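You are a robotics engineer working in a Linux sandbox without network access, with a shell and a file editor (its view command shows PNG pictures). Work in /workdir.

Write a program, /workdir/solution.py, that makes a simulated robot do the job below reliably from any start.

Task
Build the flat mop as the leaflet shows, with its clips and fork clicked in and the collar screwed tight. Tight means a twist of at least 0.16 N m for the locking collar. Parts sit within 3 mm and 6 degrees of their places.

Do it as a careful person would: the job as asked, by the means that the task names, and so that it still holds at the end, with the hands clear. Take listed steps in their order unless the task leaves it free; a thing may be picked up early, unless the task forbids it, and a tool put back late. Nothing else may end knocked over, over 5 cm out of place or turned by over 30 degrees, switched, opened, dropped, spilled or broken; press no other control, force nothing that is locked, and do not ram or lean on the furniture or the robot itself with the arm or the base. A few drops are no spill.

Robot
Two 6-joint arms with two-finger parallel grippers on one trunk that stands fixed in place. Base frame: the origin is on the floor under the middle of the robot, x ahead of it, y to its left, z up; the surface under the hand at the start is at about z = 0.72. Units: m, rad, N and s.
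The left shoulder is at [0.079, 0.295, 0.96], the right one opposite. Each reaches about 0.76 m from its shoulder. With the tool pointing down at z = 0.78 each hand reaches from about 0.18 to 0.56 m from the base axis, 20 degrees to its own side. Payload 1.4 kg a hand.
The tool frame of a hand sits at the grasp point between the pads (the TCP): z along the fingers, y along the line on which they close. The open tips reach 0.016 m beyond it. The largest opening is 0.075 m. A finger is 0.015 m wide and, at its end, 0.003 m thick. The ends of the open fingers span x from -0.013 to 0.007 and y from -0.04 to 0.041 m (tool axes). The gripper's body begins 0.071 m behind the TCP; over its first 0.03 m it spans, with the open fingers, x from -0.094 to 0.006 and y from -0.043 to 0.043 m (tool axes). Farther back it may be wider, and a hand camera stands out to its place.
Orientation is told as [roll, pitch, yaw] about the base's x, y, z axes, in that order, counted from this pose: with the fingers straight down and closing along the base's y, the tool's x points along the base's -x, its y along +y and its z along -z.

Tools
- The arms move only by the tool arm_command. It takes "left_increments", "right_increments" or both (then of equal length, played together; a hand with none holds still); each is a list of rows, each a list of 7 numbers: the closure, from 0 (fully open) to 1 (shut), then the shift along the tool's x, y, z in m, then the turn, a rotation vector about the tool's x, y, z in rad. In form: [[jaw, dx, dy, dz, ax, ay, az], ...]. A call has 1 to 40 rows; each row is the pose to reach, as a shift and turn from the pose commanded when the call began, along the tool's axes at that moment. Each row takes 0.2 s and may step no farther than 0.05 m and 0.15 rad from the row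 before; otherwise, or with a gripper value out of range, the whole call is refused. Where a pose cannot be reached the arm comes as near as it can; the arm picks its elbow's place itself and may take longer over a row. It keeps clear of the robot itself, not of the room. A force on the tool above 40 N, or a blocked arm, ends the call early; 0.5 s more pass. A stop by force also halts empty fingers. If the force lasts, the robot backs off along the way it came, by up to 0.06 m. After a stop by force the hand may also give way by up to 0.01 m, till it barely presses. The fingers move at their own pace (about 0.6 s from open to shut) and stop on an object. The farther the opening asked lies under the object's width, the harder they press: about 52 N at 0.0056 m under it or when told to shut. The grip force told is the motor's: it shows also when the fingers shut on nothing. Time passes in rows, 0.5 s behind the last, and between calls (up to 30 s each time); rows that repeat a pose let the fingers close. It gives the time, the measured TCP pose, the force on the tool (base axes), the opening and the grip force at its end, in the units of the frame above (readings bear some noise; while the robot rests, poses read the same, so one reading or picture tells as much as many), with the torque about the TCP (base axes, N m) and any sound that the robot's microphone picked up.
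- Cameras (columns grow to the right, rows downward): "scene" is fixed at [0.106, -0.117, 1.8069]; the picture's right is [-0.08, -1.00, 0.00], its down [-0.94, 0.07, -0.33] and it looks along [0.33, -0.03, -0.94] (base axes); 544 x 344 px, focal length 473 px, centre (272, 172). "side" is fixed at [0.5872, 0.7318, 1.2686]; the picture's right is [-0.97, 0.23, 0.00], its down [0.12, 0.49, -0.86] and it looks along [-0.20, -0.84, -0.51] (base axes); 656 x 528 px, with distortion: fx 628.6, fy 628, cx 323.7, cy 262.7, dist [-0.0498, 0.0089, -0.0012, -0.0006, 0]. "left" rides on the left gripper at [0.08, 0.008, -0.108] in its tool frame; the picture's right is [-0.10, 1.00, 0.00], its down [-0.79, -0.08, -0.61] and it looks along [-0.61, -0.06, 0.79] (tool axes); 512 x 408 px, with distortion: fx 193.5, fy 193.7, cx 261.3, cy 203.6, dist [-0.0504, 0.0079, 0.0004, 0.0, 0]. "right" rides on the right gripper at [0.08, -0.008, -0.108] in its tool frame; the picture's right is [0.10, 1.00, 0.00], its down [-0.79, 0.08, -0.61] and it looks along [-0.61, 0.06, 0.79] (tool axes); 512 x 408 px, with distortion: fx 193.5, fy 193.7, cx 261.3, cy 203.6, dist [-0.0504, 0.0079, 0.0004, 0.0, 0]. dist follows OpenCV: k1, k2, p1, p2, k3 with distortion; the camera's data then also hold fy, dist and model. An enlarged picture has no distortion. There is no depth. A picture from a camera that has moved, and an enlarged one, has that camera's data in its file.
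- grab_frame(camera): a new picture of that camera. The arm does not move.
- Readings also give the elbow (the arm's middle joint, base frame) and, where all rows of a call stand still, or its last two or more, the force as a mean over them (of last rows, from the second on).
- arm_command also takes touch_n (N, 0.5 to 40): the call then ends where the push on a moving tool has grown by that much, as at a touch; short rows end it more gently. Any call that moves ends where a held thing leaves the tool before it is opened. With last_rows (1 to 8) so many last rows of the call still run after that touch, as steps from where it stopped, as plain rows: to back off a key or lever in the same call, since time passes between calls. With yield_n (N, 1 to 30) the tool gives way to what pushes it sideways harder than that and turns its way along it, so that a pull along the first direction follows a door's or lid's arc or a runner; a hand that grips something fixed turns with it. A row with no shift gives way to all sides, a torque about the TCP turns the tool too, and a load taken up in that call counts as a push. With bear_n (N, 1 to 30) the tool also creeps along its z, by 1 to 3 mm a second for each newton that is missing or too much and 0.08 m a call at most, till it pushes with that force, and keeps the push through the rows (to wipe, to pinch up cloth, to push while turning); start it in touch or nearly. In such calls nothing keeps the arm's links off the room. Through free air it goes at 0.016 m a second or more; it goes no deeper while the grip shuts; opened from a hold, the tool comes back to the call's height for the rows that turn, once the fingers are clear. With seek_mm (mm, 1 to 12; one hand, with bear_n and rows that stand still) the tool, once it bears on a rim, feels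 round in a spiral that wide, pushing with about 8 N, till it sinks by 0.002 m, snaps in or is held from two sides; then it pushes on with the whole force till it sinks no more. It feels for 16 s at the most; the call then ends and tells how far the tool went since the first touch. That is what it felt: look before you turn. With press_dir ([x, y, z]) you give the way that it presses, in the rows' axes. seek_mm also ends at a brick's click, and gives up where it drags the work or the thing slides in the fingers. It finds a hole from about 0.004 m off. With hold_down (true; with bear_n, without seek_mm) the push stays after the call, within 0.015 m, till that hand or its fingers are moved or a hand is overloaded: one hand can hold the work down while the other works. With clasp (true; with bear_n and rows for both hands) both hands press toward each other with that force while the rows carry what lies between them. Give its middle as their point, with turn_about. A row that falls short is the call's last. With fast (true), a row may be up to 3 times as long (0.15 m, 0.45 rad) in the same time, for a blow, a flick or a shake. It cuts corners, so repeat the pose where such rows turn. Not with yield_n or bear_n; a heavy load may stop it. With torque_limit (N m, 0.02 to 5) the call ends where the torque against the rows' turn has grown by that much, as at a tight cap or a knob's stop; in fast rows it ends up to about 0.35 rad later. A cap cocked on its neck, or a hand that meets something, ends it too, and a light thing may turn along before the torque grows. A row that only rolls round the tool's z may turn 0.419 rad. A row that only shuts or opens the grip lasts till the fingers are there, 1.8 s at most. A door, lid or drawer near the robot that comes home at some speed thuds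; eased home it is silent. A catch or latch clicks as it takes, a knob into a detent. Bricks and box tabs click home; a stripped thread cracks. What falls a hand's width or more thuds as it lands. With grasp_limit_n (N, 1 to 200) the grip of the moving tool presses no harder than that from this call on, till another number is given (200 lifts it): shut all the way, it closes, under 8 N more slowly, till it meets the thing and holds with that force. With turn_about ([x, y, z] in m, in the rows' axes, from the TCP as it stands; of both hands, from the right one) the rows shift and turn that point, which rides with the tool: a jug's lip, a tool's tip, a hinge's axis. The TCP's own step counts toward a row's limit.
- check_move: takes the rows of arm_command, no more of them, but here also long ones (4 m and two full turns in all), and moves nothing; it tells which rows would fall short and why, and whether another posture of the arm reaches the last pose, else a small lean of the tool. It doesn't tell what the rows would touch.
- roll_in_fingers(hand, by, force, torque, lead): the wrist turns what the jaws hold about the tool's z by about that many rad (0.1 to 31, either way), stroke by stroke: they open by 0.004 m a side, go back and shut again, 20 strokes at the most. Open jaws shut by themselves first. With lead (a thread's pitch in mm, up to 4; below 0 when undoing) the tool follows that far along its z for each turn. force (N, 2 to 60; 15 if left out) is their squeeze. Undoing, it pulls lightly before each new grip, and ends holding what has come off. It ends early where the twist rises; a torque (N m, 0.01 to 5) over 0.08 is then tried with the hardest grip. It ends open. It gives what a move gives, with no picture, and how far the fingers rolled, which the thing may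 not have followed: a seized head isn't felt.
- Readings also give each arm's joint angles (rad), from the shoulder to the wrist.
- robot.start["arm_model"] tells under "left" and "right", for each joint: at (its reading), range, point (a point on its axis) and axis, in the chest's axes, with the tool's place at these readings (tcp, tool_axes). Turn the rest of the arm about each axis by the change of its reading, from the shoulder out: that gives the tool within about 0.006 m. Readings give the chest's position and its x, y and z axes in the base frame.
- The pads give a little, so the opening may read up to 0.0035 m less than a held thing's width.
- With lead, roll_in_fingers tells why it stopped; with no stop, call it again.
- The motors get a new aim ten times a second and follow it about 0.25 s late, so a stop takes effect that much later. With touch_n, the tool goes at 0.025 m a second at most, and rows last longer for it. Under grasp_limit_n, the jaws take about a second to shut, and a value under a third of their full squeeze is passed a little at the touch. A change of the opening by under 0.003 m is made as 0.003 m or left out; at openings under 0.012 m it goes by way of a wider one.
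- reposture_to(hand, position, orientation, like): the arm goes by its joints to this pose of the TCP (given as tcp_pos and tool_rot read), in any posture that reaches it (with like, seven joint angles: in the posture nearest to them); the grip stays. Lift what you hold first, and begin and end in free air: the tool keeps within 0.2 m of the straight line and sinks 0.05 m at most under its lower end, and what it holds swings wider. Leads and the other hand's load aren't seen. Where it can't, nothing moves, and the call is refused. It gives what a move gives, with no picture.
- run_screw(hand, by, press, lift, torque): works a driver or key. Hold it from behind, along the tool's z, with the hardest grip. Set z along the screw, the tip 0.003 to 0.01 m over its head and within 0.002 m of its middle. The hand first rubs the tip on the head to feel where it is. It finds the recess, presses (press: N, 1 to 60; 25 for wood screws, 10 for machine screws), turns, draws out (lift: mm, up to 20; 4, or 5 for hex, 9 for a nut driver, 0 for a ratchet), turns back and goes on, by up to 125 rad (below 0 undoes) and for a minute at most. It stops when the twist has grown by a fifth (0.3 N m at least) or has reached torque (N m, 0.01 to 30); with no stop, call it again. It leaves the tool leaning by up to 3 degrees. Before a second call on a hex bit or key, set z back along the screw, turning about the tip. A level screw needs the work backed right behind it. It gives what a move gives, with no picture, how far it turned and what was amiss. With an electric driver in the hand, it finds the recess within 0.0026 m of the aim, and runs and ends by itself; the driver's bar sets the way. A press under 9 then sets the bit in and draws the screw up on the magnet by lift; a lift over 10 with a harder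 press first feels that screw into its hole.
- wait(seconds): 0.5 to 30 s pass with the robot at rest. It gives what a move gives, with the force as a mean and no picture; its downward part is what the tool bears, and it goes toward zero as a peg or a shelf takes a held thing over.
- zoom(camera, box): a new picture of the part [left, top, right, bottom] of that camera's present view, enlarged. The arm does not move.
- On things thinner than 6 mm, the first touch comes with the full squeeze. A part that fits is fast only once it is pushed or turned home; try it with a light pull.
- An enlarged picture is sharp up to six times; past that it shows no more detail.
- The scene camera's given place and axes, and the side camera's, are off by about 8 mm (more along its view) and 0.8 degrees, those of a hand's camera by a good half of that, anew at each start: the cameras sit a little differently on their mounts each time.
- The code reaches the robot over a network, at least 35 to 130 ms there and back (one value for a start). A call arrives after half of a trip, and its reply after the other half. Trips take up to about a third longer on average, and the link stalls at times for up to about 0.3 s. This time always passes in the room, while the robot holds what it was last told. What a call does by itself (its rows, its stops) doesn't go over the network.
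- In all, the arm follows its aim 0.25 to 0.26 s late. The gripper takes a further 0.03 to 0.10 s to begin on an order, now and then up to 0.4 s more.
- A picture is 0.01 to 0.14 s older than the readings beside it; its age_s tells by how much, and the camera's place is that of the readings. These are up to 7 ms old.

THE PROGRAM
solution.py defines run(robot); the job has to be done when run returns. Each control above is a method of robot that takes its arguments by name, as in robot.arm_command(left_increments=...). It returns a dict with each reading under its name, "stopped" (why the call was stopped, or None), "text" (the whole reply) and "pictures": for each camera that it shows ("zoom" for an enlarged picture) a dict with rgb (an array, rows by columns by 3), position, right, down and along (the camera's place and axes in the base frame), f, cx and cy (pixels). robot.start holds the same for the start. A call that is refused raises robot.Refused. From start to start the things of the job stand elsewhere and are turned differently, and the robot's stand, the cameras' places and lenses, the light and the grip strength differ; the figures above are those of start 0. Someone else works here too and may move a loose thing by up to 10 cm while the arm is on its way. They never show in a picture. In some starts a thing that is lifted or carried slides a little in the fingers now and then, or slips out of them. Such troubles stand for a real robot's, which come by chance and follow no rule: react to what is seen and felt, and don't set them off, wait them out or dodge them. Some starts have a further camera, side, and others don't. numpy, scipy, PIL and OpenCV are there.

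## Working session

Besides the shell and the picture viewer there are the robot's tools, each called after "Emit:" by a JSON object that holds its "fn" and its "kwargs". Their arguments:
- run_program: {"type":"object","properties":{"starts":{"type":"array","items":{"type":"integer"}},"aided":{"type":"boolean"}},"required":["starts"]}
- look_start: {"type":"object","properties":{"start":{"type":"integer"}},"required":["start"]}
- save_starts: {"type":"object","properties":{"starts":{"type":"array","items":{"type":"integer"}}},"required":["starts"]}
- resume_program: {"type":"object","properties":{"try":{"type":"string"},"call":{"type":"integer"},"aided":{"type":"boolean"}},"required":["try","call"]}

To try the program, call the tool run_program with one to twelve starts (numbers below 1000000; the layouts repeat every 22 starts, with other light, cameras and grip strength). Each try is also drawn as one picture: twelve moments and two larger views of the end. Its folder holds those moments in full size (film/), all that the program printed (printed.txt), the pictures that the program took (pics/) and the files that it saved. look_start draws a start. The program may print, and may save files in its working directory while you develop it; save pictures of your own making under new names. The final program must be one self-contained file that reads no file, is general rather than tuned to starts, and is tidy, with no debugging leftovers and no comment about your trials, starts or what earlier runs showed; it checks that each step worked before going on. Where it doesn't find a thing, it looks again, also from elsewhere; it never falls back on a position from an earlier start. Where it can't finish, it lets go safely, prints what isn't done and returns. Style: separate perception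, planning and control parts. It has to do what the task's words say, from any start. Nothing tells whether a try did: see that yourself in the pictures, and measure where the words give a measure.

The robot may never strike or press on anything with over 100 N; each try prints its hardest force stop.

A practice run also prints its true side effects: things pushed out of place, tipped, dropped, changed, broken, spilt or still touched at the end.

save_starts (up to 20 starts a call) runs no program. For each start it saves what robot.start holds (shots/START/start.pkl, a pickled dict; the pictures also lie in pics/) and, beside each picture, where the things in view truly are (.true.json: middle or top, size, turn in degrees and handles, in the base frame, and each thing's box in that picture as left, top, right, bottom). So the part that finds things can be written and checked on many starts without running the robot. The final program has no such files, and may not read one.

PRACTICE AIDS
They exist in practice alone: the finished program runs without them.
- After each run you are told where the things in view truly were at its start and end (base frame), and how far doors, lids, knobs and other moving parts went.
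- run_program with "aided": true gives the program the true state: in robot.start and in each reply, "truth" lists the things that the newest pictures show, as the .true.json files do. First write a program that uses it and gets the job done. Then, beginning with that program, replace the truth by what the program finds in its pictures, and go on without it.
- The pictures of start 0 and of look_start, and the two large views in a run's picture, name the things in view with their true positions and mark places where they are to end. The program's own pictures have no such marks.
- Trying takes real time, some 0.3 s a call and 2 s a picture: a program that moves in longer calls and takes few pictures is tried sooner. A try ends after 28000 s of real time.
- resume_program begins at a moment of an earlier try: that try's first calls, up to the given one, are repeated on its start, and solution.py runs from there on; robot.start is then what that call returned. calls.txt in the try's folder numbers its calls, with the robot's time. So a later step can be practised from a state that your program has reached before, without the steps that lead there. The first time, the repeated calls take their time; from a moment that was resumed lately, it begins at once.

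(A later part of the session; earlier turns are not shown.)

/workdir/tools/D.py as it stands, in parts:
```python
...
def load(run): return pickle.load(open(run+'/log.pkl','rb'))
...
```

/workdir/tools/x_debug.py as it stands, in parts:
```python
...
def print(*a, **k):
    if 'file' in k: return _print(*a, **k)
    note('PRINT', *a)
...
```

```bash
cd /workdir && cat src/j_fitter.py; sed -n 1,197p src/e_vision.py
```

```text
# =============================================================================
# Control: fitting the parts
# =============================================================================

SNAPPING = CLIP, FORK
HOPS = [mm((0, 0), (1.4, 0), (-1.4, 0)), mm((0, 0), (2.8, 0), (-2.8, 0), (0, 1.3), (0, -1.3)),
        mm((1.4, 1.3), (-1.4, -1.3), (1.4, -1.3), (-1.4, 1.3))]
SINGLE_HOPS = [[hop] for hop in mm((0, 0), (1.7, 0), (-1.7, 0), (0, 1.2), (0, -1.2), (3.2, 0), (-3.2, 0), (0, 0))]
PIN_LEANS = [axis * 2.3 * DEG for axis in (0 * Z, Z, -Z, -Y, Y)]
STRIDE, PIN_WEIGHT = 4 * MM, 2.0
COLLAR_HOPS = [mm((0, 0))] * 3


@dataclass
class Fitting:
    """A part that has been let go in its seat, and whether it has been found to be home."""
    step: Step
    seat: np.ndarray
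    secured: bool = False


class Fitter(Worker):
    """Puts parts into their seats."""

    def __init__(self, robot):
        super().__init__(robot)
        self.last = None

    def lacking(self, step, seat):
        """How far the held part still has to go to a seat's pose, by the arm's readings."""
        return (seat - self.arms[self.load.hand].tool @ self.load.pose)[:3, 3] @ seat[:3, :3] @ step.way

    def advance(self, step, seat, depth, pace=0.003):
        """Moves the held part along its way till it should have entered that deep; gives how deep it has."""
        arm, way = self.arms[self.load.hand], seat[:3, :3] @ step.way
        arm.slide(shift((self.lacking(step, seat) - step.depth + depth) * way) @ arm.tool, pace)
        return step.depth - self.lacking(step, seat)

    def line_up(self, step, visit, tolerance=0.55 * MM):
        """Brings the held part by sight to just before its seat; gives the seat's pose and the approach."""
        arm, before = self.arms[visit.hand], shift(-(step.depth + HOVER) * step.way)
        seat = step.kind.twin_near(self.world.plate @ visit.station.seat, visit.pose)
        tip = step.way * (step.kind.hull.corners @ step.way).max()
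        way = seat[:3, :3] @ step.way
        target = shift(-6 * MM * way) @ seat @ before @ inv(self.load.pose)
        self.go(arm.hand, shift(-0.008 * way) @ target)
        approach, planned = Approach(arm, target, way), self.load
        for attempt in range(5):
            approach.settle(target, 0.45 * MM if attempt else np.inf, apply(self.load.pose, tip))
            close_up = self.check_load(also=[apply(seat @ before, tip) + 0.012 * way])
            plate = sight_plate(self.cameras, self.world, arm.hand, 0 if attempt else 0.01, [close_up], self.load)
            part = arm.tool @ self.load.pose
            seat = step.kind.twin_near(plate @ visit.station.seat, part)
            target = seat @ before @ inv(self.load.pose)
            miss = apply(inv(seat @ before) @ part, tip) - tip
            aside, lean = np.linalg.norm(np.cross(miss, step.way)), np.linalg.norm(gap(part, seat)[3:])
            note("line", attempt, miss * 1000, gap(part, seat)[3:] / DEG)
            home = step.kind.twin_near(self.world.plate @ visit.station.seat, part) @ inv(self.load.pose)
            self.check_room(planned, home)
            if aside < tolerance * (1 + attempt / 4) and lean < 1.5 * DEG and abs(miss @ step.way) < 2 * MM:
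                break
        return seat, approach

    def line_up_collar(self, step, visit):
        """Brings the collar over the tube, whose top it would hide from there and is so seen from beside it."""
        arm, before = self.arms[visit.hand], shift((step.depth + HOVER) * Z)
        top = apply(self.world.plate @ TUBE_SEAT, TUBE_LENGTH * Z)
        look = beside(self.space(arm.hand), visit.pose @ before @ inv(self.load.pose), self.load, top)
        self.go(arm.hand, shift(0.01 * Z) @ look)
        approach, planned = Approach(arm, look, -Z), self.load
        approach.settle(look)
        view = self.check_load(also=[top - 0.04 * Z, *around(top, 0.015)])
        plate = self.world.plate
        with suppress(Trouble):
            plate = sight_plate(self.cameras, self.world, arm.hand, 0.01, (), self.load)
        view.camera = self.cameras.pose(arm.hand)
        tube = sight_tube(view, plate @ TUBE_SEAT, Thing(COLLAR, arm.tool @ self.load.pose).solids)
        seat = COLLAR.twin_near(tube @ inv(TUBE_SEAT) @ COLLAR_SEAT, visit.pose)
        target = seat @ before @ inv(self.load.pose)
        self.check_room(planned, seat @ inv(self.load.pose))
        arm.slide(shift(0.008 * Z) @ target)
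        approach.settle(target, 0.5 * MM)
        return seat, approach

    def probe(self, step, seat, depth=12 * MM):
        """Tries the held part in the opening that it stands before; gives the seat's pose if it goes in that deep."""
        arm, entered = self.arms[self.load.hand], self.advance(step, seat, depth)
        note("IN", step.kind.name, "entered", entered * 1000, "of", depth * 1000, arm.push)
        if entered < depth - 5 * MM:
            arm.exert(4 * seat[:3, :3] @ step.way, apply(arm.tool, PADS))
            entered = step.depth - self.lacking(step, seat)
            note("  nudged", entered * 1000, arm.push)
        return seat if entered > depth - 6.5 * MM else None

    def probe_tube(self, step, seat):
        """Tries the tube in the socket and looks where its foot has got to, as the rim may swing it aside."""
        if self.probe(step, seat) is None:
            return None
        self.check_load()
        foot = (inv(seat) @ self.arms[self.load.hand].tool @ self.load.pose)[:3, 3]
        note("FOOT", foot * 1000)
        return seat if np.hypot(*foot[:2]) < 8 * MM and foot[2] < step.depth - 3 * MM else None

    def centre_collar(self, seat, tolerance, guess):
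        """Moves the collar aside till the tube is seen in its middle.

        A camera that looks from the side can't tell how far off they are; that way, the tool goes to a guessed place.
        """
        arm, tube = self.arms[self.load.hand], seat @ inv(COLLAR_SEAT) @ TUBE_SEAT
        blind = blind_way(arm.tool)
        for _ in range(4):
            view = self.check_load()
            collar, miss = arm.tool @ self.load.pose, 0 * Z
            with suppress(Trouble):
                seen = (sight_shoulder if blind.any() else sight_knob)(view, tube, collar)
                miss = (seen - apply(collar, COLLAR_LIP * Z)) * (1, 1, 0)
            note("  knob", miss * 1000)
            miss += blind * (blind @ (guess - apply(arm.tool, PADS) - miss))
            if np.linalg.norm(miss) < tolerance:
                return
            arm.slide(shift(miss) @ arm.tool)

    def probe_collar(self, step, seat):
        """Lowers the collar over the knob and then over the tube's shoulder, on which its lip may land."""
        arm = self.arms[self.load.hand]
        start = apply(arm.tool, PADS)
        for depth in mm(14, 28):
            if self.probe(step, seat, depth) is None:
                return None
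            self.centre_collar(seat, 1.2 * MM, start)
        for hop in mm(0, 2.5, -2.5, 4.5, -4.5):
            self.advance(step, seat, 37 * MM)
            self.centre_collar(seat, 0.6 * MM, start + hop * blind_way(arm.tool))
            if self.probe(step, seat, 53 * MM) is not None:
                return seat
            arm.relax()
        return None

    def feed(self, arm, plate, home, way, weight=0.0):
        """Moves the tool along a way to a pose, both in the plate's frame; gives the plate's pose and the way left.

        The tool bears down with a weight, and its push grows while it lags. The light plate gives way to a little
        more, so each stride is checked by sight. In the first one, the joints' play looks like such a slide.
        """
        force, plates, lefts = weight / 2, [plate], [np.inf, (home - inv(plate) @ arm.tool)[:3, 3] @ way]
        while lefts[-1] > 0 and force < 3 + weight and np.linalg.norm(gap(plates[0], plate)[:3]) < 0.012:
            ahead, before = plate[:3, :3] @ way, arm.tool
            arm.exert(force * ahead - weight * Z, apply(before, PADS), plate @ shift((STRIDE - lefts[-1]) * way) @ home)
            self.world.calibration.loosen_plate(3 * MM)
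            with suppress(Trouble):
                plate = sight_plate(self.cameras, self.world, arm.hand, 0.012, (), self.load)
            plates.append(plate)
            lefts.append((home - inv(plate) @ arm.tool)[:3, 3] @ way)
            note("FEED", force, "left", lefts[-1] * 1000, "slid", gap(plates[0], plate)[:3] @ ahead * 1000, arm.push @ plate[:3, :3], gap(home, inv(plate) @ arm.tool)[[1, 2, 4, 5]] * (1000, 1000, 1 / DEG, 1 / DEG))
            force = max(force + 1 - gap(before, arm.tool)[:3] @ ahead / STRIDE, 0)
            dragged = len(plates) > 3 and gap(plates[-3], plate)[:3] @ ahead > 0.7 * STRIDE
            if lefts[-3] - lefts[-1] < STRIDE / 2 and (dragged or force > 2 * weight or lefts[-1] < STRIDE):
                break
        return plate, lefts[-1]

    def probe_pin(self, step, seat):
        """Feeds the pin through the holes, leaning it anew where it misses the far one or sticks, or else out again.

        Gives the seat if it stays in. Once past the first rim it bears down: if it lifts the plate, it takes it along.
        """
        arm = self.arms[self.load.hand]
        on_plate = min(step.seats, key=lambda T: np.linalg.norm(gap(self.world.plate @ T, seat)))
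        way, home = on_plate[:3, :3] @ step.way, shift(self.lacking(step, seat) * step.way) @ inv(seat) @ arm.tool
        outside = shift(-(step.depth + HOVER) * way) @ on_plate @ home
        plate, left = self.feed(arm, seat @ inv(on_plate), shift((HOVER + 5 * MM) * way) @ outside, way)
        if left > 3 * MM:
            return None
        for lean in PIN_LEANS:
            leaning = on_plate @ turn(lean)
            plate, left = self.feed(arm, plate, leaning @ home, leaning[:3, :3] @ step.way, PIN_WEIGHT)
            if left < 4 * MM:
                return plate @ on_plate
            arm.relax()
            note("lean after", lean / DEG)
            leaving = left > 15 * MM or lean is PIN_LEANS[-1]
            back = outside if leaving else shift(-(left + 6 * MM) * way) @ on_plate @ home
            plate, left = self.feed(arm, plate, back, -way, PIN_WEIGHT)
            if leaving and left < HOVER + 3 * MM:
                return None
        return plate @ on_plate

    def enter(self, step, visit):
        """Feels for the opening: a part that lands on the rim is lifted and tried a little aside. Gives the seat."""
        arm = self.arms[visit.hand]
        probe = {PIN: self.probe_pin, TUBE: self.probe_tube, COLLAR: self.probe_collar}.get(step.kind, self.probe)
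        for hops in {PIN: SINGLE_HOPS, TUBE: SINGLE_HOPS, COLLAR: COLLAR_HOPS}.get(step.kind, HOPS):
            seat, approach = (self.line_up_collar if step.kind is COLLAR else self.line_up)(step, visit)
            start = arm.tool
            across = start[:3, 1] * np.copysign(1, start[:3, 1] @ seat[:3, 1])
            sideways = np.c_[unit(np.cross(across, approach.way)), across]
            for hop in hops:
                if hop.any():
                    note("hop", hop * 1000)
                    approach.settle(shift(sideways @ hop) @ start, 0.5 * MM)
                with arm.way_back():
                    entered = probe(step, seat)
                if entered is not None:
                    return entered
                arm.relax()
                arm.slide(shift(-0.004 * approach.way) @ start, 0.004)
            self.world.calibration.loosen_plate(2 * MM)
        raise Trouble(f"the {step.kind.name} does not go in")

    def lower_socket(self, step, seat):
        """Lowers the socket to the fork's floor, past the low walls on which it may land."""
        arm = self.arms[self.load.hand]
        start, lacks = arm.tool, []
        for aside in mm(0, 2.5, -2.5, 4.5, -4.5, 0):
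            if lacks:
                arm.slide(shift(aside * seat[:3, 1]) @ start, 0.003)
            self.advance(step, seat, step.depth + 2 * MM)
            arm.exert(-5 * Z, apply(arm.tool, PADS))
            lacks.append(self.lacking(step, seat))
            note("LACK", aside * 1000, lacks[-1] * 1000, arm.push)
            arm.relax()
            if lacks[-1] < max(2.3 * MM, lacks[0] - 3.5 * MM):
                break

    def bear(self, arm, point, forces):
        """Presses down harder and harder till there is a click."""
        for force in forces:
            if self.link.latched or not arm.exert(-force * Z, apply(arm.tool, point)):
                break
            note("PRESS", force, apply(arm.tool, point) * 1000, arm.push, self.link.latched)
        arm.relax()

    def press(self, step, seat, short=0.0):
        """Pushes on a part that lies that far short of its seat, with the fingertips or by a pinch; gives the hand."""
        visit = plan_press(self.world, step, seat)
        arm, on_plate = self.arms[visit.hand], inv(self.world.plate) @ visit.tool
        way = visit.pose[:3, :3] @ step.way
        self.park(other_hand(arm.hand))
        arm.open_to(visit.grasp.width)
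        self.go(arm.hand, shift(0.025 * Z - (short + 0.015) * way) @ visit.tool)
        approach = Approach(arm, visit.tool, way)
        approach.settle(shift(0.012 * Z - (short + 0.013) * way) @ visit.tool)
        plate = sight_plate(self.cameras, self.world, arm.hand, 0.01)
        approach.settle(shift(-(short + 0.012) * way) @ plate @ on_plate, 1 * MM)
        with arm.way_back(visit.grasp.width):
            if step is LEVELLING:
                arm.slide(shift(2 * MM * way) @ plate @ on_plate, 0.002)
                arm.exert(2 * way, apply(arm.tool, FINGER_REACH * Z))
                arm.relax()
            elif step.kind is PIN:
                self.feed(arm, plate, shift(2 * MM * way @ plate[:3, :3]) @ on_plate, way @ plate[:3, :3])
                arm.relax()
            else:
                arm.slide(shift(4 * MM * way) @ plate @ on_plate, 0.003)
                arm.open_to(0 if step.kind is SOCKET else visit.grasp.width)
                self.bear(arm, FINGER_REACH * Z, (8, 16, 22, 28, 34))
                arm.open_to(visit.grasp.width)
        arm.slide(shift(-0.025 * way) @ arm.tool, 0.008)
        return arm.hand

    def push_in(self, step, seat):
        """Takes the held part from the opening to the end of its way."""
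        arm, way = self.arms[self.load.hand], seat[:3, :3] @ step.way
        if step.kind is SOCKET:
            return self.lower_socket(step, seat)
        if step.kind is not PIN and self.lacking(step, seat) > 2 * MM:
            self.advance(step, seat, *((step.depth - 0.02, 0.005) if step.kind is COLLAR else (step.depth + 2 * MM,)))
        note("LACK", self.lacking(step, seat) * 1000, arm.push)
        if step.kind in SNAPPING:
            return self.bear(arm, PADS, (9, 14, 18, 22))
        arm.exert((2 if step.kind is PIN else 5) * way, apply(arm.tool, PADS))
        note("LACK", self.lacking(step, seat) * 1000, arm.push, self.link.latched)
        arm.relax()

    def insert(self, step, visit):
        """Takes the held part to its seat, pushes it in and lets it go."""
< truncated lines 276-281 >
...f.push_in(step, seat)
        except Trouble as trouble:
            print(f"While the {step.kind.name} went in, {trouble}.")
            arm.relax()
        self.world.built.append((step.kind, visit.station.seat))
        self.last = Fitting(step, visit.station.seat)
        self.let_go()

    def inspect(self, step, seat, hand=None, looks=3):
        """A fitted part's pose in its seat's frame, as a hand sees it from where it is or from elsewhere; or None."""
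        world = self.world
        middle = apply(world.plate @ seat, step.kind.middle)
        across = (world.plate @ seat)[:3, :3] @ step.way * (step.kind is PIN)
        for left in reversed(range(looks)):
            if not hand or abs(unit(middle - self.cameras.pose(hand)[:3, 3]) @ across) > ACROSS:
                hand = self.look_at(middle, (0.16, 0.2, 0.25, 0.3, 0.36, 0.45), across=across)
            world.calibration.loosen_plate(3 * MM)
            try:
                plate = sight_plate(self.cameras, world, hand, 0.02)
            except Trouble:
                if not left:
                    raise
                hand = None
                continue
            view = self.cameras.look(hand, around(apply(plate @ seat, step.kind.hull.corners), 0.012))
            others = [Thing(kind, plate @ at) for kind, at in [(PLATE, np.eye(4))] + world.built if at is not seat]
            blockers = [solid for thing in others + world.loose + [world.stand] for solid in thing.solids]
            fit = sight_seated(view, step, plate @ seat, blockers)
            _seated(view, step, plate @ seat, fit, blockers)
            if fit.score > 0.35:
                return inv(plate @ seat) @ fit.pose
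            hand = None
        return None

    def secure(self, hand=None):
        """Sees to it that the part fitted last is home. One that can't be got there counts as loose again."""
        fitting = self.last
        step, seat = fitting.step, fitting.seat
        for attempt in range(4):
            clicked = step.kind in SNAPPING and self.link.latched
            off = self.inspect(step, seat, hand, 1 if clicked else 3)
            short = np.inf if off is None else -off[:3, 3] @ step.way
            needs_push = 1.8 * MM < short < 12 * MM if step.kind is PIN else step.kind in SNAPPING and not clicked
            if off is None or attempt == 3 or not needs_push:
                break
            hand = self.press(step, seat, max(short, 0))
        no_socket = step.kind is PIN and self.inspect(STEP_OF[SOCKET], SOCKET_SEAT, hand) is None
        fitting.secured = not no_socket and (clicked or short < step.slack)
        if fitting.secured:
            print(f"The {step.kind.name} has clicked in." if clicked else f"The {step.kind.name} is on.")
            return self.refasten() if step.kind in (SOCKET, PIN, TUBE) else None
        self.unfit(step, off)
        if step.kind is PIN and off is not None:
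            self.draw_pin(fitting)
        if no_socket:
            self.unfit(STEP_OF[SOCKET], None)
            raise Trouble("the socket has fallen out of the fork")
        if off is None or step.kind is PIN:
            raise Trouble(f"the {step.kind.name} is not in its seat")

    def draw_pin(self, fitting):
        """Grips a pin that has not gone home, levels it and draws it out. If that fails, it counts as fitted again."""
        world, step, seat, pin = self.world, fitting.step, fitting.seat, self.world.loose[-1]
        try:
            if not any(self.grip(plan_pick(world, step, pin), pin) for _ in range(2)):
                raise Trouble("the pin does not stay where it is")
            arm = self.arms[self.load.hand]
            plate = sight_plate(self.cameras, world, arm.hand, 0.012, [self.check_load()], self.load)
            off = inv(plate @ seat) @ arm.tool @ self.load.pose
            level = turn(X * rotvec(off[:3, :3])) @ inv(self.load.pose)
            arm.slide(plate @ seat @ shift(X * off[:3, 3]) @ level, 0.002)
            outside = seat @ shift(-(step.depth + 0.01) * X) @ level
            _, left = self.feed(arm, plate, outside, -seat[:3, 0], PIN_WEIGHT)
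            arm.relax()
            if left > 7 * MM:
                raise Trouble("the pin sticks in the fork")
        except Trouble:
            world.built.append((PIN, seat))
            self.last = fitting
            if self.load:
                self.let_go()
            raise

    def dress_pin(self):
        """Pushes the pin home if it has crept out, and presses on its head till that turns no further."""
        step, hand, before = STEP_OF[PIN], None, np.inf
        seat = next(at for kind, at in self.world.built if kind is PIN)
        for attempt in range(8):
            off = self.inspect(step, seat, hand)
            if off is None:
                raise Trouble("the pin is not in its seat")
            short, roll = -off[0, 3], wrap(rotvec(off[:3, :3])[0], np.pi / 2)
            if short > 1.3 * MM:
                hand, before = self.press(step, seat, short), np.inf
            elif abs(roll) > 8 * DEG or abs(roll - before) > (1 + attempt) * 1.1 * DEG:
                hand, before = self.press(LEVELLING, seat, 3 * MM), roll
            else:
                return
        raise Trouble("the pin does not stay square in its seat")

    def unfit(self, step, off):
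        """Counts the part fitted last as loose again; off is its pose in its seat's frame, if that is known."""
        self.last, T = None, self.world.plate @ self.world.built.pop()[1]
        if off is not None:
            out = -(step.depth + off[:3, 3] @ step.way + 0.01) * (T @ off)[:3, :3] @ step.way
            self.world.loose.append(Thing(step.kind, T @ off, out=out))

    def refasten(self):
        """If the fork has been heard to come loose, presses it back in through the socket."""
        for _ in range(2):
            if not self.link.latched:
                self.press(STEP_OF[SOCKET], SOCKET_SEAT)
# =============================================================================
# Perception: the cameras and what is known of the table
# =============================================================================

def camera_pose(picture):
    axes = np.c_[picture["right"], picture["down"], picture["along"]]
    return pose(Rotation.from_matrix(axes).as_matrix(), picture["position"])


def around(points, radius):
    """Six points at that distance from each of these."""
    return (np.reshape(points, (-1, 1, 3)) + radius * np.vstack([np.eye(3), -np.eye(3)])).reshape(-1, 3)


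def blind_way(tool):
    """The level way in which a hand's camera looks at the fingertips; nought if it looks down on them."""
    sight = tool[:3, :3] @ unit(PADS - CAMERA)
    return unit(sight * (1, 1, 0)) if abs(sight[2]) < 0.6 else 0 * Z


def table_patch(xs, ys):
    return np.array(list(itertools.product(xs, ys, (TABLE_Z, TABLE_Z + 0.05))))


class Cameras:
    """Takes enlarged pictures of chosen places and gives each one its camera's true pose."""

    def __init__(self, link, arms):
        self.link, self.arms = link, arms
        self.lenses = {name: link.readings["pictures"][name] for name in ("scene", *HANDS)}
        self.mounts = {name: camera_pose(lens) for name, lens in self.lenses.items()}
        for hand, arm in arms.items():
            self.mounts[hand] = inv(arm.reading) @ self.mounts[hand]
        self.chromas = {name: (0.0, 0.0) for name in self.lenses}

    def pose(self, name):
        return self.arms[name].tool @ self.mounts[name] if name in HANDS else self.mounts[name]

    def frame(self, name, points):
        """The part of the camera's plain picture that holds these points."""
        lens = self.lenses[name]
        size = np.array(lens["rgb"].shape[1::-1])
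        if points is None:
            return [0, 0, *map(int, size)]
        local = apply(inv(self.pose(name)), points)
        rays = np.clip(local[:, :2] / np.maximum(local[:, 2:], 0.01), -1.6, 1.6)
        k1, k2 = lens.get("dist", (0, 0))[:2]
        squares = (rays**2).sum(axis=1, keepdims=True)
        uv = np.clip((lens["cx"], lens["cy"]) + lens["f"] * rays * (1 + k1 * squares + k2 * squares**2), 0, size)
        half = size / 2 * np.clip((np.ptp(uv, axis=0) / size).max(), 1 / 6, 1)
        middle = np.clip((uv.min(axis=0) + uv.max(axis=0)) / 2, half, size - half)
        return [int(v) for v in np.r_[middle - half, middle + half]]

    def look(self, name, points=None):
        reply = self.link.call("zoom", camera=name, box=self.frame(name, points))
        picture, blockers = reply["pictures"]["zoom"], []
        for hand, arm in self.arms.items():
            if hand == name or name not in HANDS:
                solids = finger_solids(arm.width) + (HAND_BODY[:1] if hand == name else HAND_BODY)
                blockers += [solid.moved(arm.tool) for solid in solids]
        return View(picture["rgb"], self.pose(name), picture["f"], (picture["cx"] - 0.5, picture["cy"] - 0.5),
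                    self.chromas[name], blockers)

    def balance(self, name):
        """Learns the table's colour in this camera's pictures; gives its whole view."""
        view = self.look(name)
        uv = view.project(disc(0.2, 0.01) + (0.45, -0.1, TABLE_Z))
        self.chromas[name] = view.table_chroma = np.median(chroma(sample(view.image, uv[view.shows(uv)])), axis=1)
        return view

    def fit_mount(self, hand):
        """Corrects a hand camera's place by the open fingers that it shows; tells whether they were clear."""
        arm = self.arms[hand]
        view = self.look(hand, apply(arm.tool, mm((20, 57, 10), (-20, -57, 10))))
        view.camera, view.blockers = self.mounts[hand], []
        fit = fit_fingertips(view, arm.width)
        if fit.support > 0.8:
            self.mounts[hand] = inv(fit.pose) @ self.mounts[hand]
        return fit.support > 0.8

    def align(self, name, seen, true):
        """Corrects the scene camera's place by a thing on the table whose true pose has become known."""
        if name not in HANDS:
            correction = nudge(shift(seen[:3, 3]), gap(seen, true) * (1, 1, 1, 0, 0, 1)) @ shift(-seen[:3, 3])
            self.mounts[name] = correction @ self.mounts[name]

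    def tiles(self, name):
        """Views that together cover the table."""
        return [self.look(name, table_patch(xs, (y - 0.23, y + 0.23)))
                for y in (-0.45, -0.08, 0.29) for xs in ((0.2, 0.52), (0.46, 0.8))]


class World:
    """Where the plate, the parts and the things around them are."""

    def __init__(self, calibration):
        self.calibration = calibration
        self.built, self.loose = [], []
        self.stand = self.leaflet = self.bare = None
        self.wall = -0.55

    @property
    def plate(self):
        return self.calibration.plate()

    def built_things(self):
        return [Thing(PLATE, self.plate)] + [Thing(kind, self.plate @ seat) for kind, seat in self.built]

    def fixtures(self):
        return self.built_things() + [thing for thing in (self.stand, self.leaflet) if thing]

    def assembly(self):
        """The shape of the plate with the parts on it; those that may lie loosely only block the view."""
        return sum(((kind.shape if kind in (CLIP, FORK, SOCKET) else kind.shape.faceless(3 * MM)).moved(seat)
                    for kind, seat in self.built), PLATE.shape)

    def free_seats(self, step):
        return [seat for seat in step.seats if not any(seat is taken for _, taken in self.built)]

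    def obstacles(self, without=None):
        solids = [box((-1, -2, 0), (2, self.wall + 0.01, 2)), box((-1, 0.58, 0), (2, 2, 1.05))]
        solids += [solid for thing in self.built_things() for solid in thing.solids]
        solids += [thing.hull.grown(5 * MM) for thing in self.loose if thing is not without]
        fixed = (self.stand, 2 * MM), (self.leaflet, 15 * MM)
        return solids + [thing.hull.grown(margin) for thing, margin in fixed if thing]

    def blockers(self, without=None):
        return [solid for thing in self.fixtures() + self.loose if thing is not without for solid in thing.solids]


@dataclass
class Load:
    """A part in a hand: where it lay, and its poses in the tool's frame as last seen and as gripped or slid to."""
    hand: str
    kind: Kind
    width: float
    lay: np.ndarray
    pose: np.ndarray
    gripped: np.ndarray
    troubles: int = 0

    @property
    def cloud(self):
        return apply(self.pose, self.kind.cloud)

    @property
    def grasp(self):
        return Grasp(inv(self.pose), self.width)


def find_plate(cameras, world, name):
    """The pose of the plate, with what is built on it, wherever a camera sees it."""
    assembly, fits = copy(PLATE), []
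    assembly.shape = world.assembly()
    for place in [world.plate[:3, 3]] * bool(world.built) + teal_patches(cameras.balance(name)):
        poses = [PLATE.twin_near(T, world.plate) for T in rest_poses(PLATE, place)]
        fits.append(find_near(assembly, poses, cameras.look(name, around(place, 0.19)), 0.06, 10))
        if fits[-1].score > SURE:
            break
    best = best_fit(fits)
    if best.score < LIKELY:
        raise Trouble("the plate is not in sight")
    return best.pose


def fit_plate(cameras, world, hand, radius=0.0, close_ups=(), load=None):
    """Fits the plate in a hand's view; with a radius, it is first searched for that far around its last place."""
    arm, T = cameras.arms[hand], world.plate
    views = [cameras.look(hand, around(apply(T, PLATE.hull.corners), 0.01 + radius)), *close_ups]
    things = world.loose + [world.stand] + [load and Thing(load.kind, arm.tool @ load.pose)]
    blockers = [solid for thing in things if thing for solid in thing.solids]
    shape, starts = world.assembly(), [T]
    if radius:
        turned, grain = [T @ turn(Z * a * radius) for a in (-4, -2, 0, 2, 4)], max(3 * MM, radius / 6)
        starts += match(shape, turned, disc(radius, grain), views[0], grain, blockers, keep=2)
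    if radius > 0.02:
        starts.append(find_near(PLATE, turned[1:4], views[0], radius, 10, blockers).pose)
    fit = best_fit(fit_edges(shape, T, views, belief(0.01, 0.05), 4 * MM, blockers) for T in starts)
    if fit.score < 0.45:
        raise Trouble("the plate is not where it was")
    return fit


def sight_plate(cameras, world, hand, *hints):
    """Fits the plate in a hand's view, which corrects both its place and the arm's errors; gives its pose.

    What this view tells little about is taken from the earlier ones.
    """
    arm, fit = cameras.arms[hand], fit_plate(cameras, world, hand, *hints)
    in_tool = inv(arm.tool) @ fit.pose
    world.calibration.update(hand, arm.reading, fit)
    seen, known = arm.tool @ in_tool, belief(1.2 * MM, 0.3 * DEG)
    step = np.linalg.solve(fit.information / 4 + known, known @ gap(seen, world.plate))
    note("   fused", step[:3] * 1000, step[3:] / DEG, "of", gap(seen, world.plate)[:3] * 1000)
    return nudge(seen, step)
```

```bash
cd /workdir && cp src_bak_084/e_vision.py src/e_vision.py && cat tools/py && cat tools/D.py | head -80 && nproc && python - <<'E'
import pickle
d=pickle.load(open('/tmp/loadidx.pkl','rb'))
print(type(d), len(d)); print(list(d.items())[:3] if isinstance(d,dict) else d[:3])
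E
```

```text
#!/bin/bash
OMP_NUM_THREADS=1 OPENBLAS_NUM_THREADS=1 PYTHONPATH=$PYTHONPATH:/workdir/tools exec python "$@"
from S import *
import os
def load(run): return pickle.load(open(run+'/log.pkl','rb'))
RUNS=sorted(glob.glob('/workdir/runs/009_*')+glob.glob('/workdir/runs/010_*'))
G=lambda a,g=0.65:((np.asarray(a)/255.)**g*255).astype(np.uint8)
KN={'mop plate':PLATE,'cloth clip':CLIP,'swivel fork':FORK,'handle socket':SOCKET,'pivot pin':PIN,'handle tube':TUBE,'locking collar':COLLAR,'handle stand':STAND}
BY={k.name:k for k in KN.values()}
def campose(c): return pose(Rotation.from_matrix(np.c_[c['right'],c['down'],c['along']]).as_matrix(),c['position'])
def tpose(t):
    k=KN[t['name']]; R=rot(Z*t['yaw']*DEG)@(rot(X*np.pi/2) if t['tilt']>45 else np.eye(3)); return pose(R,t['centre']-R@k.middle)
def things(log): return [(KN[t['name']],tpose(t)) for l in log if l['tag']=='things' for t in l['things'] if t['name'] in KN]
def tchroma(log,cam):
    c=[l for l in log if l['tag']=='wide' and l['cam']==cam][0]['pic']; v=View(c['rgb'],campose(c),c['f'],(c['cx']-.5,c['cy']-.5),(0,0))
    uv=v.project(disc(0.2,0.01)+[0.45,-0.1,0.72]); uv=uv[v.shows(uv)]; a,b=chroma(sample(v.image,uv)); return np.median(a),np.median(b)
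def mkview(log,l,cam=None):
    c=l['pic']; h=l['cam']; bl=[s.moved(l['read'][h]) for s in finger_solids(l['width'][h])] if h in HANDS else []
    v=View(c['rgb'],campose(c),c['f'],(c['cx']-.5,c['cy']-.5),tchroma(log,h),bl); v.rgb=c['rgb']
    if cam is not None:
        D=cam@inv(v.camera); v.camera=cam; v.blockers=[s.moved(D) for s in v.blockers]
    return v
def overlay(v,shape,T,txt='',blockers=(),im=None,g=0.65):
    im=G(np.clip(v.image,0,255),g).copy() if im is None else im; e=visible_edges(shape,T,v,blockers)
    for p,w in zip(e.uv,e.weight): cv2.circle(im,(int(round(p[0])),int(round(p[1]))),1,(0,255,0) if w==1 else (255,0,255),-1)
    cv2.putText(im,txt,(4,24),0,0.8,(255,255,0),2); return im
def calibrated(r,log):
    pl=pickle.load(open('/tmp/plates.pkl','rb')); c=Calibration(); P=[T for k,T in things(log) if k is PLATE][0]; c.state[-3:]=P[0,3],P[1,3],heading(P[:3,0]); c.spread[-3:,-3:]=np.diag([4e-4,4e-4,.006])**2
    for i,l in enumerate(log):
        if l['tag']=='plate':
            h=l['cam']; rd=l['read'][h]; c.update(h,rd,Fit(c.tool(h,rd)@inv(rd)@pl[r,i][0],pl[r,i][1],1,1,99))
    return c
def calview(log,l,c):
    h=l['cam']; return mkview(log,l,c.tool(h,l['read'][h])@inv(l['read'][h])@campose(l['pic'])) if h in HANDS else mkview(log,l)
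def _rich(x):
    if isinstance(x,dict) and '_view' in x:
        rgb=cv2.imdecode(x['_view'],1); v=View(rgb,x['camera'],x['f'],x['centre'],x['chroma'],_rich(x['blockers'])); v.rgb=rgb; return v
    if isinstance(x,dict) and '_solid' in x: return Solid(x['_solid'].astype(float),x['planes'].astype(float))
    if isinstance(x,list): return [_rich(y) for y in x]
    return x
class Rec:
    def __init__(s,f):
        s.__dict__.update({k:_rich(v) for k,v in pickle.load(open(f,'rb')).items()}); s.file=f
        if isinstance(getattr(s,'kind',0),str): s.kind=BY[s.kind]
def recs(pat,kind=None):
    out=[]
    for f in sorted(glob.glob('/workdir/runs/'+pat)):
        if kind is None or pickle.load(open(f,'rb')).get('kind')==kind: out.append(Rec(f))
    return out
def big(v,shape,T,scale=2,g=0.55,txt=''):
    im=cv2.resize(G(v.rgb,g),None,fx=scale,fy=scale,interpolation=cv2.INTER_CUBIC); e=visible_edges(shape,T,v)
    for p,w in zip((e.uv+.5)*scale-.5,e.weight): cv2.circle(im,(int(round(p[0])),int(round(p[1]))),1,(0,255,0) if w==1 else (0,0,255),-1)
    uv=v.project(apply(T,shape.corners))*scale; lo=np.maximum(uv.min(0)-25,0).astype(int); hi=(uv.max(0)+25).astype(int)
    im=im[lo[1]:hi[1],lo[0]:hi[0]].copy(); cv2.putText(im,txt,(4,18),0,0.55,(255,255,0),2); return im
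def sheet(ims,cols,path='/workdir/view/a.png'):
    h=max(i.shape[0] for i in ims); w=max(i.shape[1] for i in ims); rows=-(-len(ims)//cols); S=np.zeros((h*rows,w*cols,3),np.uint8)
    for k,i in enumerate(ims): S[k//cols*h:k//cols*h+i.shape[0],k%cols*w:k%cols*w+i.shape[1]]=i
    cv2.imwrite(path,S[...,::-1])
_KINDS=[PLATE,LEAFLET,STAND,CLIP,FORK,SOCKET,PIN,TUBE,COLLAR]
def ckworld(path):
    import gzip; d=pickle.load(gzip.open('/workdir/runs/'+path)); c=Calibration(); w=World(c); c.state,c.spread=d['state'],d['spread']
    th=lambda t:t and Thing(_KINDS[t[0]],t[1],t[2]); seats=[s for st in STEPS for s in st.seats]
    w.built=[(_KINDS[k],seats[i]) for k,i in d['built']]; w.loose=[th(t) for t in d['loose']]; w.stand,w.leaflet,w.bare,w.wall=th(d['stand']),th(d['leaflet']),d['bare'],d['wall']
    w.d=d; w.load=d['load'] and Load(d['load'][0],_KINDS[d['load'][1]],d['load'][2],*([np.eye(4)]*(len(d['load'])==5)),*d['load'][3:]); return w
_IDX={}
def nextview(r,k=1):
    """the k-th zoom after a record's view, from the same place"""
    run=os.path.dirname(os.path.dirname(r.file))
    if run not in _IDX: _IDX[run]=[(f,json.load(open(f))) for f in sorted(glob.glob(run+'/pics/*_zoom.json'),key=lambda f:int(os.path.basename(f).split('_')[0]))]
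    L=_IDX[run]; v=r.view
    for i,(f,j) in enumerate(L):
        if abs(j['f']-v.f)<0.2 and abs(j['cx']-.5-v.centre[0])<0.2 and abs(j['cy']-.5-v.centre[1])<0.2 and np.array_equal(cv2.imread(f[:-4]+'png')[...,::-1],v.rgb):
            f,j=L[i+k]; rgb=cv2.imread(f[:-4]+'png')[...,::-1].copy(); w=View(rgb,v.camera,j['f'],(j['cx']-.5,j['cy']-.5),v.table_chroma,v.blockers); w.rgb=rgb; return w
2
<class 'list'> 4097
[('/workdir/runs/040_start27/rec/398_load.pkl', 'pin', array([-6.33507111e-04,  3.18377360e-05,  2.64098264e-03]), np.float64(0.6564761662291981), 'err [4.1 0.3 0.6] true [0.339, -0.128, 0.754] yaw -167.0 tilt 3', np.float64(0.1374185918233887)), ('/workdir/runs/040_start27/rec/405_load.pkl', 'pin', array([1.07261690e-04, 3.12727481e-06, 4.95453827e-05]), np.float64(0.12562736943209565), 'err [ 5.  -0.  -2.2] true [0.349, -0.125, 0.764] yaw -168.0 tilt 2', np.float64(0.13871161708698776)), ('/workdir/runs/040_start27/rec/411_load.pkl', 'pin', array([ 4.05565061e-05,  2.46403372e-05, -2.29050725e-05]), np.float64(0.024030929850494223), 'err [ 4.1  0.1 -1.7] true [0.35, -0.124, 0.763] yaw -168.0 tilt 2', np.float64(0.13852348174647133))]
```

```bash
cd /workdir && sed -n 100,298p src/d_perception.py
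```

```text
def visible_edges(shape, T, view, blockers=(), most=400):
    eye = apply(inv(T), view.eye)
    ray = unit(eye - shape.edges[:, :3])
    a, b = (shape.edges[:, 6:9] * ray).sum(axis=1), (shape.edges[:, 9:12] * ray).sum(axis=1)
    flat = (shape.edges[:, 6:9] * shape.edges[:, 9:12]).sum(axis=1)
    contour, opening = a * b < 0, flat > 0.9999
    crease = (np.minimum(a, b) > 0.17) & (opening | (flat < 0.85))
    keep = np.flatnonzero((contour | crease) & (np.abs((shape.edges[:, 3:6] * ray).sum(axis=1)) < 0.96))
    keep = keep[view.shows(view.project(apply(T, shape.edges[keep, :3])))]
    keep = keep[thinned(len(keep), most)]
    core, tangent, left, right, rest = np.split(shape.edges[keep], [3, 6, 9, 12], axis=1)
    a, b, contour, opening, flat = a[keep, None], b[keep, None], contour[keep], opening[keep], flat[keep, None]
    normal = unit(np.where(contour[:, None], left * np.abs(b) + right * np.abs(a), left + right))
    points, colour = core + rest[:, :1] * normal, rest[:, 1].astype(int)
    sharp = core + rest[:, :1] * (left + right) / (1 + np.maximum(flat, 0))
    world = apply(T, points)
    seen = ~hidden(shape.solids, eye, sharp + 0.1 * MM * normal, -0.03 * MM)
    seen &= ~hidden([*view.blockers, *blockers], view.eye, world + unit(view.eye - world) * 2.5 * MM, 1 * MM)
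    seen &= (colour != DARK) | ~hidden(view.blockers, view.eye, 3 * world - 2 * view.eye, 1 * MM)
    outside = points + 2 * MM * normal
    outline = contour.copy()
    for solid, its_colour in zip(shape.solids, shape.colours):
        outline &= (colour != its_colour) | ~solid.crossed(eye, 3 * (points + 1 * MM * normal) - 2 * eye)
    uv = view.project(world)
    along = unit(view.project(apply(T, points + 0.1 * MM * tangent)) - uv)
    across = np.c_[-along[:, 1], along[:, 0]]
    across *= np.where(((view.project(apply(T, outside)) - uv) * across).sum(axis=1) < 0, -1, 1)[:, None]
    weight = np.where(outline | opening, 1.0, 0.35)
    return Edges(*(column[seen] for column in (points, uv, across, colour, outline, weight, outside)))


def visible_skin(shape, T, view, blockers=(), most=120):
    """Points of the skin that the view shows, in the shape's frame, and their colours."""
    eye = apply(inv(T), view.eye)
    facing = (unit(eye - shape.skin[:, :3]) * shape.skin[:, 3:6]).sum(axis=1)
    skin = shape.skin[facing > 0.15 + 0.7 * (np.arange(len(facing)) * 0.618 % 1)]
    skin = skin[view.shows(view.project(apply(T, skin[:, :3])))]
    skin = skin[thinned(len(skin), most)]
    seen = ~hidden(shape.solids, eye, skin[:, :3] + 0.2 * MM * skin[:, 3:6])
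    seen &= ~hidden([*view.blockers, *blockers], view.eye, apply(T, skin[:, :3]), 0.5 * MM)
    return skin[seen, :3], skin[seen, 6].astype(int)


def trace(view, edges, reach):
    """For each sample, the likeliest picture edge within reach pixels across it: its place and clearness."""
    reach = int(np.clip(np.ceil(reach), 2, 40))
    steps = np.arange(-reach - 3, reach + 4)
    lines = edges.uv[:, None] + steps[:, None] * edges.across[:, None]
    along = np.c_[edges.across[:, 1], -edges.across[:, 0]][:, None]
    profile = sum(sample(view.image, lines + side * along) for side in (-2.6, -1.3, 0, 1.3, 2.6)) / 5
    slope = np.linalg.norm(profile[:, 2:] - profile[:, :-2], axis=2)[:, 1:-1]
    before, here, after = slope[:, :-2], slope[:, 1:-1], slope[:, 2:]
    contrast = here / (profile[:, 3:-3].mean(axis=2) + 25)
    like = view.like(edges.colour, lines)
    inner, outer = like[:, :-6], like[:, 6:]
    doubt = np.where(np.isin(edges.colour, CLEAR_COLOURS), 0.08, 0.45)[:, None]
    fitting = doubt + (1 - doubt) * inner * np.where(edges.outline[:, None], 1 - 0.9 * outer, outer)
    merit = ((here >= before) & (here > after)) * contrast / (contrast + 0.15) * fitting
    best = (merit * np.exp(-(steps[3:-3] / reach) ** 2)).argmax(axis=1)
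    before, here, after, contrast, fitting, merit = (
        column[np.arange(len(best)), best] for column in (before, here, after, contrast, fitting, merit))
    curvature = np.minimum(before - 2 * here + after, -1e-6)
    offset = steps[3:-3][best] + np.clip((before - after) / (2 * curvature), -0.5, 0.5)
    clearness = (merit > 0) * ramp(contrast, 0.03, 0.11) * ramp(fitting, 0, 0.45)
    return edges.uv + offset[:, None] * edges.across, clearness


def belief(shifts, turns, axes=np.eye(3)):
    """The information on a pose that is known within these spreads along and about the given axes."""
    both = np.kron(np.eye(2), axes)
    return both @ np.diag(1 / np.r_[np.broadcast_to(shifts, 3), np.broadcast_to(turns, 3)] ** 2) @ both.T


@dataclass
class Fit:
    """A shape's pose from pictures; the pictures' own information on it and how well they bear it out."""
    pose: np.ndarray
    information: np.ndarray
    support: float
    colour: float
    count: int

    @property
    def score(self):
        return self.support * (0.4 + 0.6 * self.colour) * min(1.0, self.count / 25)


NO_FIT = Fit(np.eye(4), np.zeros((6, 6)), 0.0, 0.0, 0)


def best_fit(fits, default=NO_FIT):
    return max(fits, key=lambda fit: fit.score, default=default)


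def fit_edges(shape, T, views, prior, reach=3 * MM, blockers=(), expected=None):
    """Moves the shape from T onto the views' edges; the prior holds it near the expected pose."""
    expected = T if expected is None else expected
    middle = shape.corners.mean(axis=0)
    reaches = [reach, reach]
    while reaches[-1] > 0.9 * MM:
        reaches.append(reaches[-1] * 0.6)
    for reach in reaches + reaches[-1:]:
        found = []
        for view in views:
            edges = visible_edges(shape, T, view, blockers)
            if len(edges.points):
                scale = view.scale(apply(T, middle))
                found.append((view, edges, scale, *trace(view, edges, reach * scale)))
        for _ in range(3):
            information, pull, agreed, total, count = np.zeros((6, 6)), np.zeros(6), 0.0, 1e-9, 0
            for view, edges, scale, targets, clearness in found:
                world = apply(T, edges.points)
                local = (world - view.eye) @ view.camera[:3, :3]
                miss = ((targets - view.project(world)) * edges.across).sum(axis=1)
                slope = np.c_[edges.across, -(edges.across * local[:, :2]).sum(axis=1) / local[:, 2]]
                slope = slope * view.f / local[:, 2:] @ view.camera[:3, :3].T
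                jacobian = np.c_[slope, np.cross(world - T[:3, 3], slope)]
                swelling = edges.outline * scale
                spread = np.hypot(0.35, 0.25 * reach * scale)
                weight = edges.weight * clearness / (1 + (miss / (2 * spread)) ** 2) ** 2 / (3 * spread**2)
                coupling = jacobian.T @ (weight * swelling)
                firmness = weight @ swelling**2 + 1 / OUTLINE_DOUBT**2
                information += jacobian.T @ (jacobian * weight[:, None]) - np.outer(coupling, coupling) / firmness
                pull += jacobian.T @ (weight * miss) - coupling * (weight @ (swelling * miss)) / firmness
                agreed += edges.weight @ (clearness * (np.abs(miss) < np.hypot(0.9, 0.5 * MM * scale)))
                total, count = total + edges.weight.sum(), count + len(miss)
            T = nudge(T, np.linalg.solve(information + prior, pull + prior @ gap(T, expected)))
    likes = [np.zeros(1)]
    for view in views:
        points, colours = visible_skin(shape, T, view, blockers)
        likes.append(view.like(colours, view.project(apply(T, points))))
    return Fit(T, information, agreed / total, float(np.concatenate(likes).mean()), count)


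def match(shape, poses, offsets, view, grain, blockers=(), keep=3):
    """The few poses, each shifted by one of the offsets, that look most like the view, for a grid of that grain."""
    blur = max(0.55 * grain * view.scale(apply(poses[0], shape.corners.mean(axis=0))), 0.7)
    edge_field = cv2.GaussianBlur(view.edge_field, (0, 0), blur) * max(1.0, 1.3 * blur)
    ranked = []
    for T in poses:
        edges = visible_edges(shape, T, view, blockers, most=140)
        skin, colours = visible_skin(shape, T, view, blockers, most=50)
        if len(edges.points) < 12 or not len(skin) or not edges.outline.any():
            continue
        doubled = np.c_[edges.across[:, 0] ** 2 - edges.across[:, 1] ** 2, 2 * edges.across.prod(axis=1)]
        fringe = (edges.points + (edges.outside - edges.points) * grain / (2 * MM))[edges.outline][::2]
        on_edges, inside, outside = (view.project(apply(T, points)[:, None] + offsets)
                                     for points in (edges.points, skin, fringe))
        lines = np.minimum((sample(edge_field, on_edges) * doubled[:, None]).sum(axis=2), 1)
        merit = (edges.weight @ (lines * view.shows(on_edges, 0)) / edges.weight.sum()
                 + (view.like(colours, inside) * view.shows(inside, 0)).mean(axis=0)
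                 - 0.7 * view.like(edges.colour[edges.outline][::2], outside).mean(axis=0))
        ranked += [(merit[k], shift(offsets[k]) @ T) for k in np.argsort(-merit)[:6]]
    best = []
    for _, T in sorted(ranked, key=lambda item: -item[0]):
        steps = [gap(T, other) for other in best]
        if all(np.linalg.norm(step[:3]) > 2.5 * grain or np.linalg.norm(step[3:]) > 0.4 for step in steps):
            best.append(T)
            if len(best) == keep:
                break
    return best


def disc(radius, grain, u=X, v=Y):
    """Offsets on a grid in the plane of u and v."""
    steps = np.arange(-int(radius / grain), int(radius / grain) + 1) * grain
    a, b = (column.ravel() for column in np.meshgrid(steps, steps))
    return (np.outer(a, u) + np.outer(b, v))[np.hypot(a, b) <= radius]


def find_leaning(kind, T, view, radius, blockers):
    """The best fit of a part that may be propped up on something, within the radius of a pose."""
    step, middle = min(8 * MM / kind.radius, 15 * DEG), apply(T, kind.middle)
    poses = [turn(tip, middle) @ T for tip in (0 * Z, *ring(step, 0, 6), *ring(2 * step, 0, 12))]
    offsets = np.vstack([disc(radius, 2.5 * MM) + z * Z for z in mm(-9, 0, 9)])
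    prior = belief((0.02, 0.02, 6 * MM), (step / 2, step / 2, 0.3))
    starts = [T] + match(kind.shape, poses, offsets, view, 2.5 * MM, blockers, keep=4)
    return best_fit(fit_edges(kind.shape, start, [view], prior, 4 * MM, blockers) for start in starts)


def rest_poses(kind, place, rests=None):
    """Ways in which a part may lie with its middle, or the tube with its knob, over a place, turned in small steps."""
    poses, (step, off) = [], (4 * DEG, -0.095) if kind is TUBE else (12 * DEG, 0)
    for rest in kind.rests[:rests]:
        period = kind.period if abs(rest[2, 2]) > 0.99 else 2 * np.pi
        poses += [shift((*place[:2], 0)) @ turn(Z * a) @ rest @ shift(off * Z)
                  for a in np.arange(0, max(period, 0.01), step)]
    return poses


def find_near(kind, poses, view, radius, doubt=1.0, blockers=()):
    """The best fit of a part on the table within the radius of these poses; doubt widens the camera's errors."""
    grain = max(kind.radius / 12, 2 * MM)
    prior = belief((0.02, 0.02, 1.5 * MM * doubt), (0.4 * DEG * doubt, 0.4 * DEG * doubt, 0.3))
    starts = match(kind.shape, poses, disc(radius, grain), view, grain, blockers)
    fits = [fit_edges(kind.shape, T, [view], prior, 1.6 * grain, blockers) for T in starts]
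    return best_fit(fits, replace(NO_FIT, pose=poses[0]))
```

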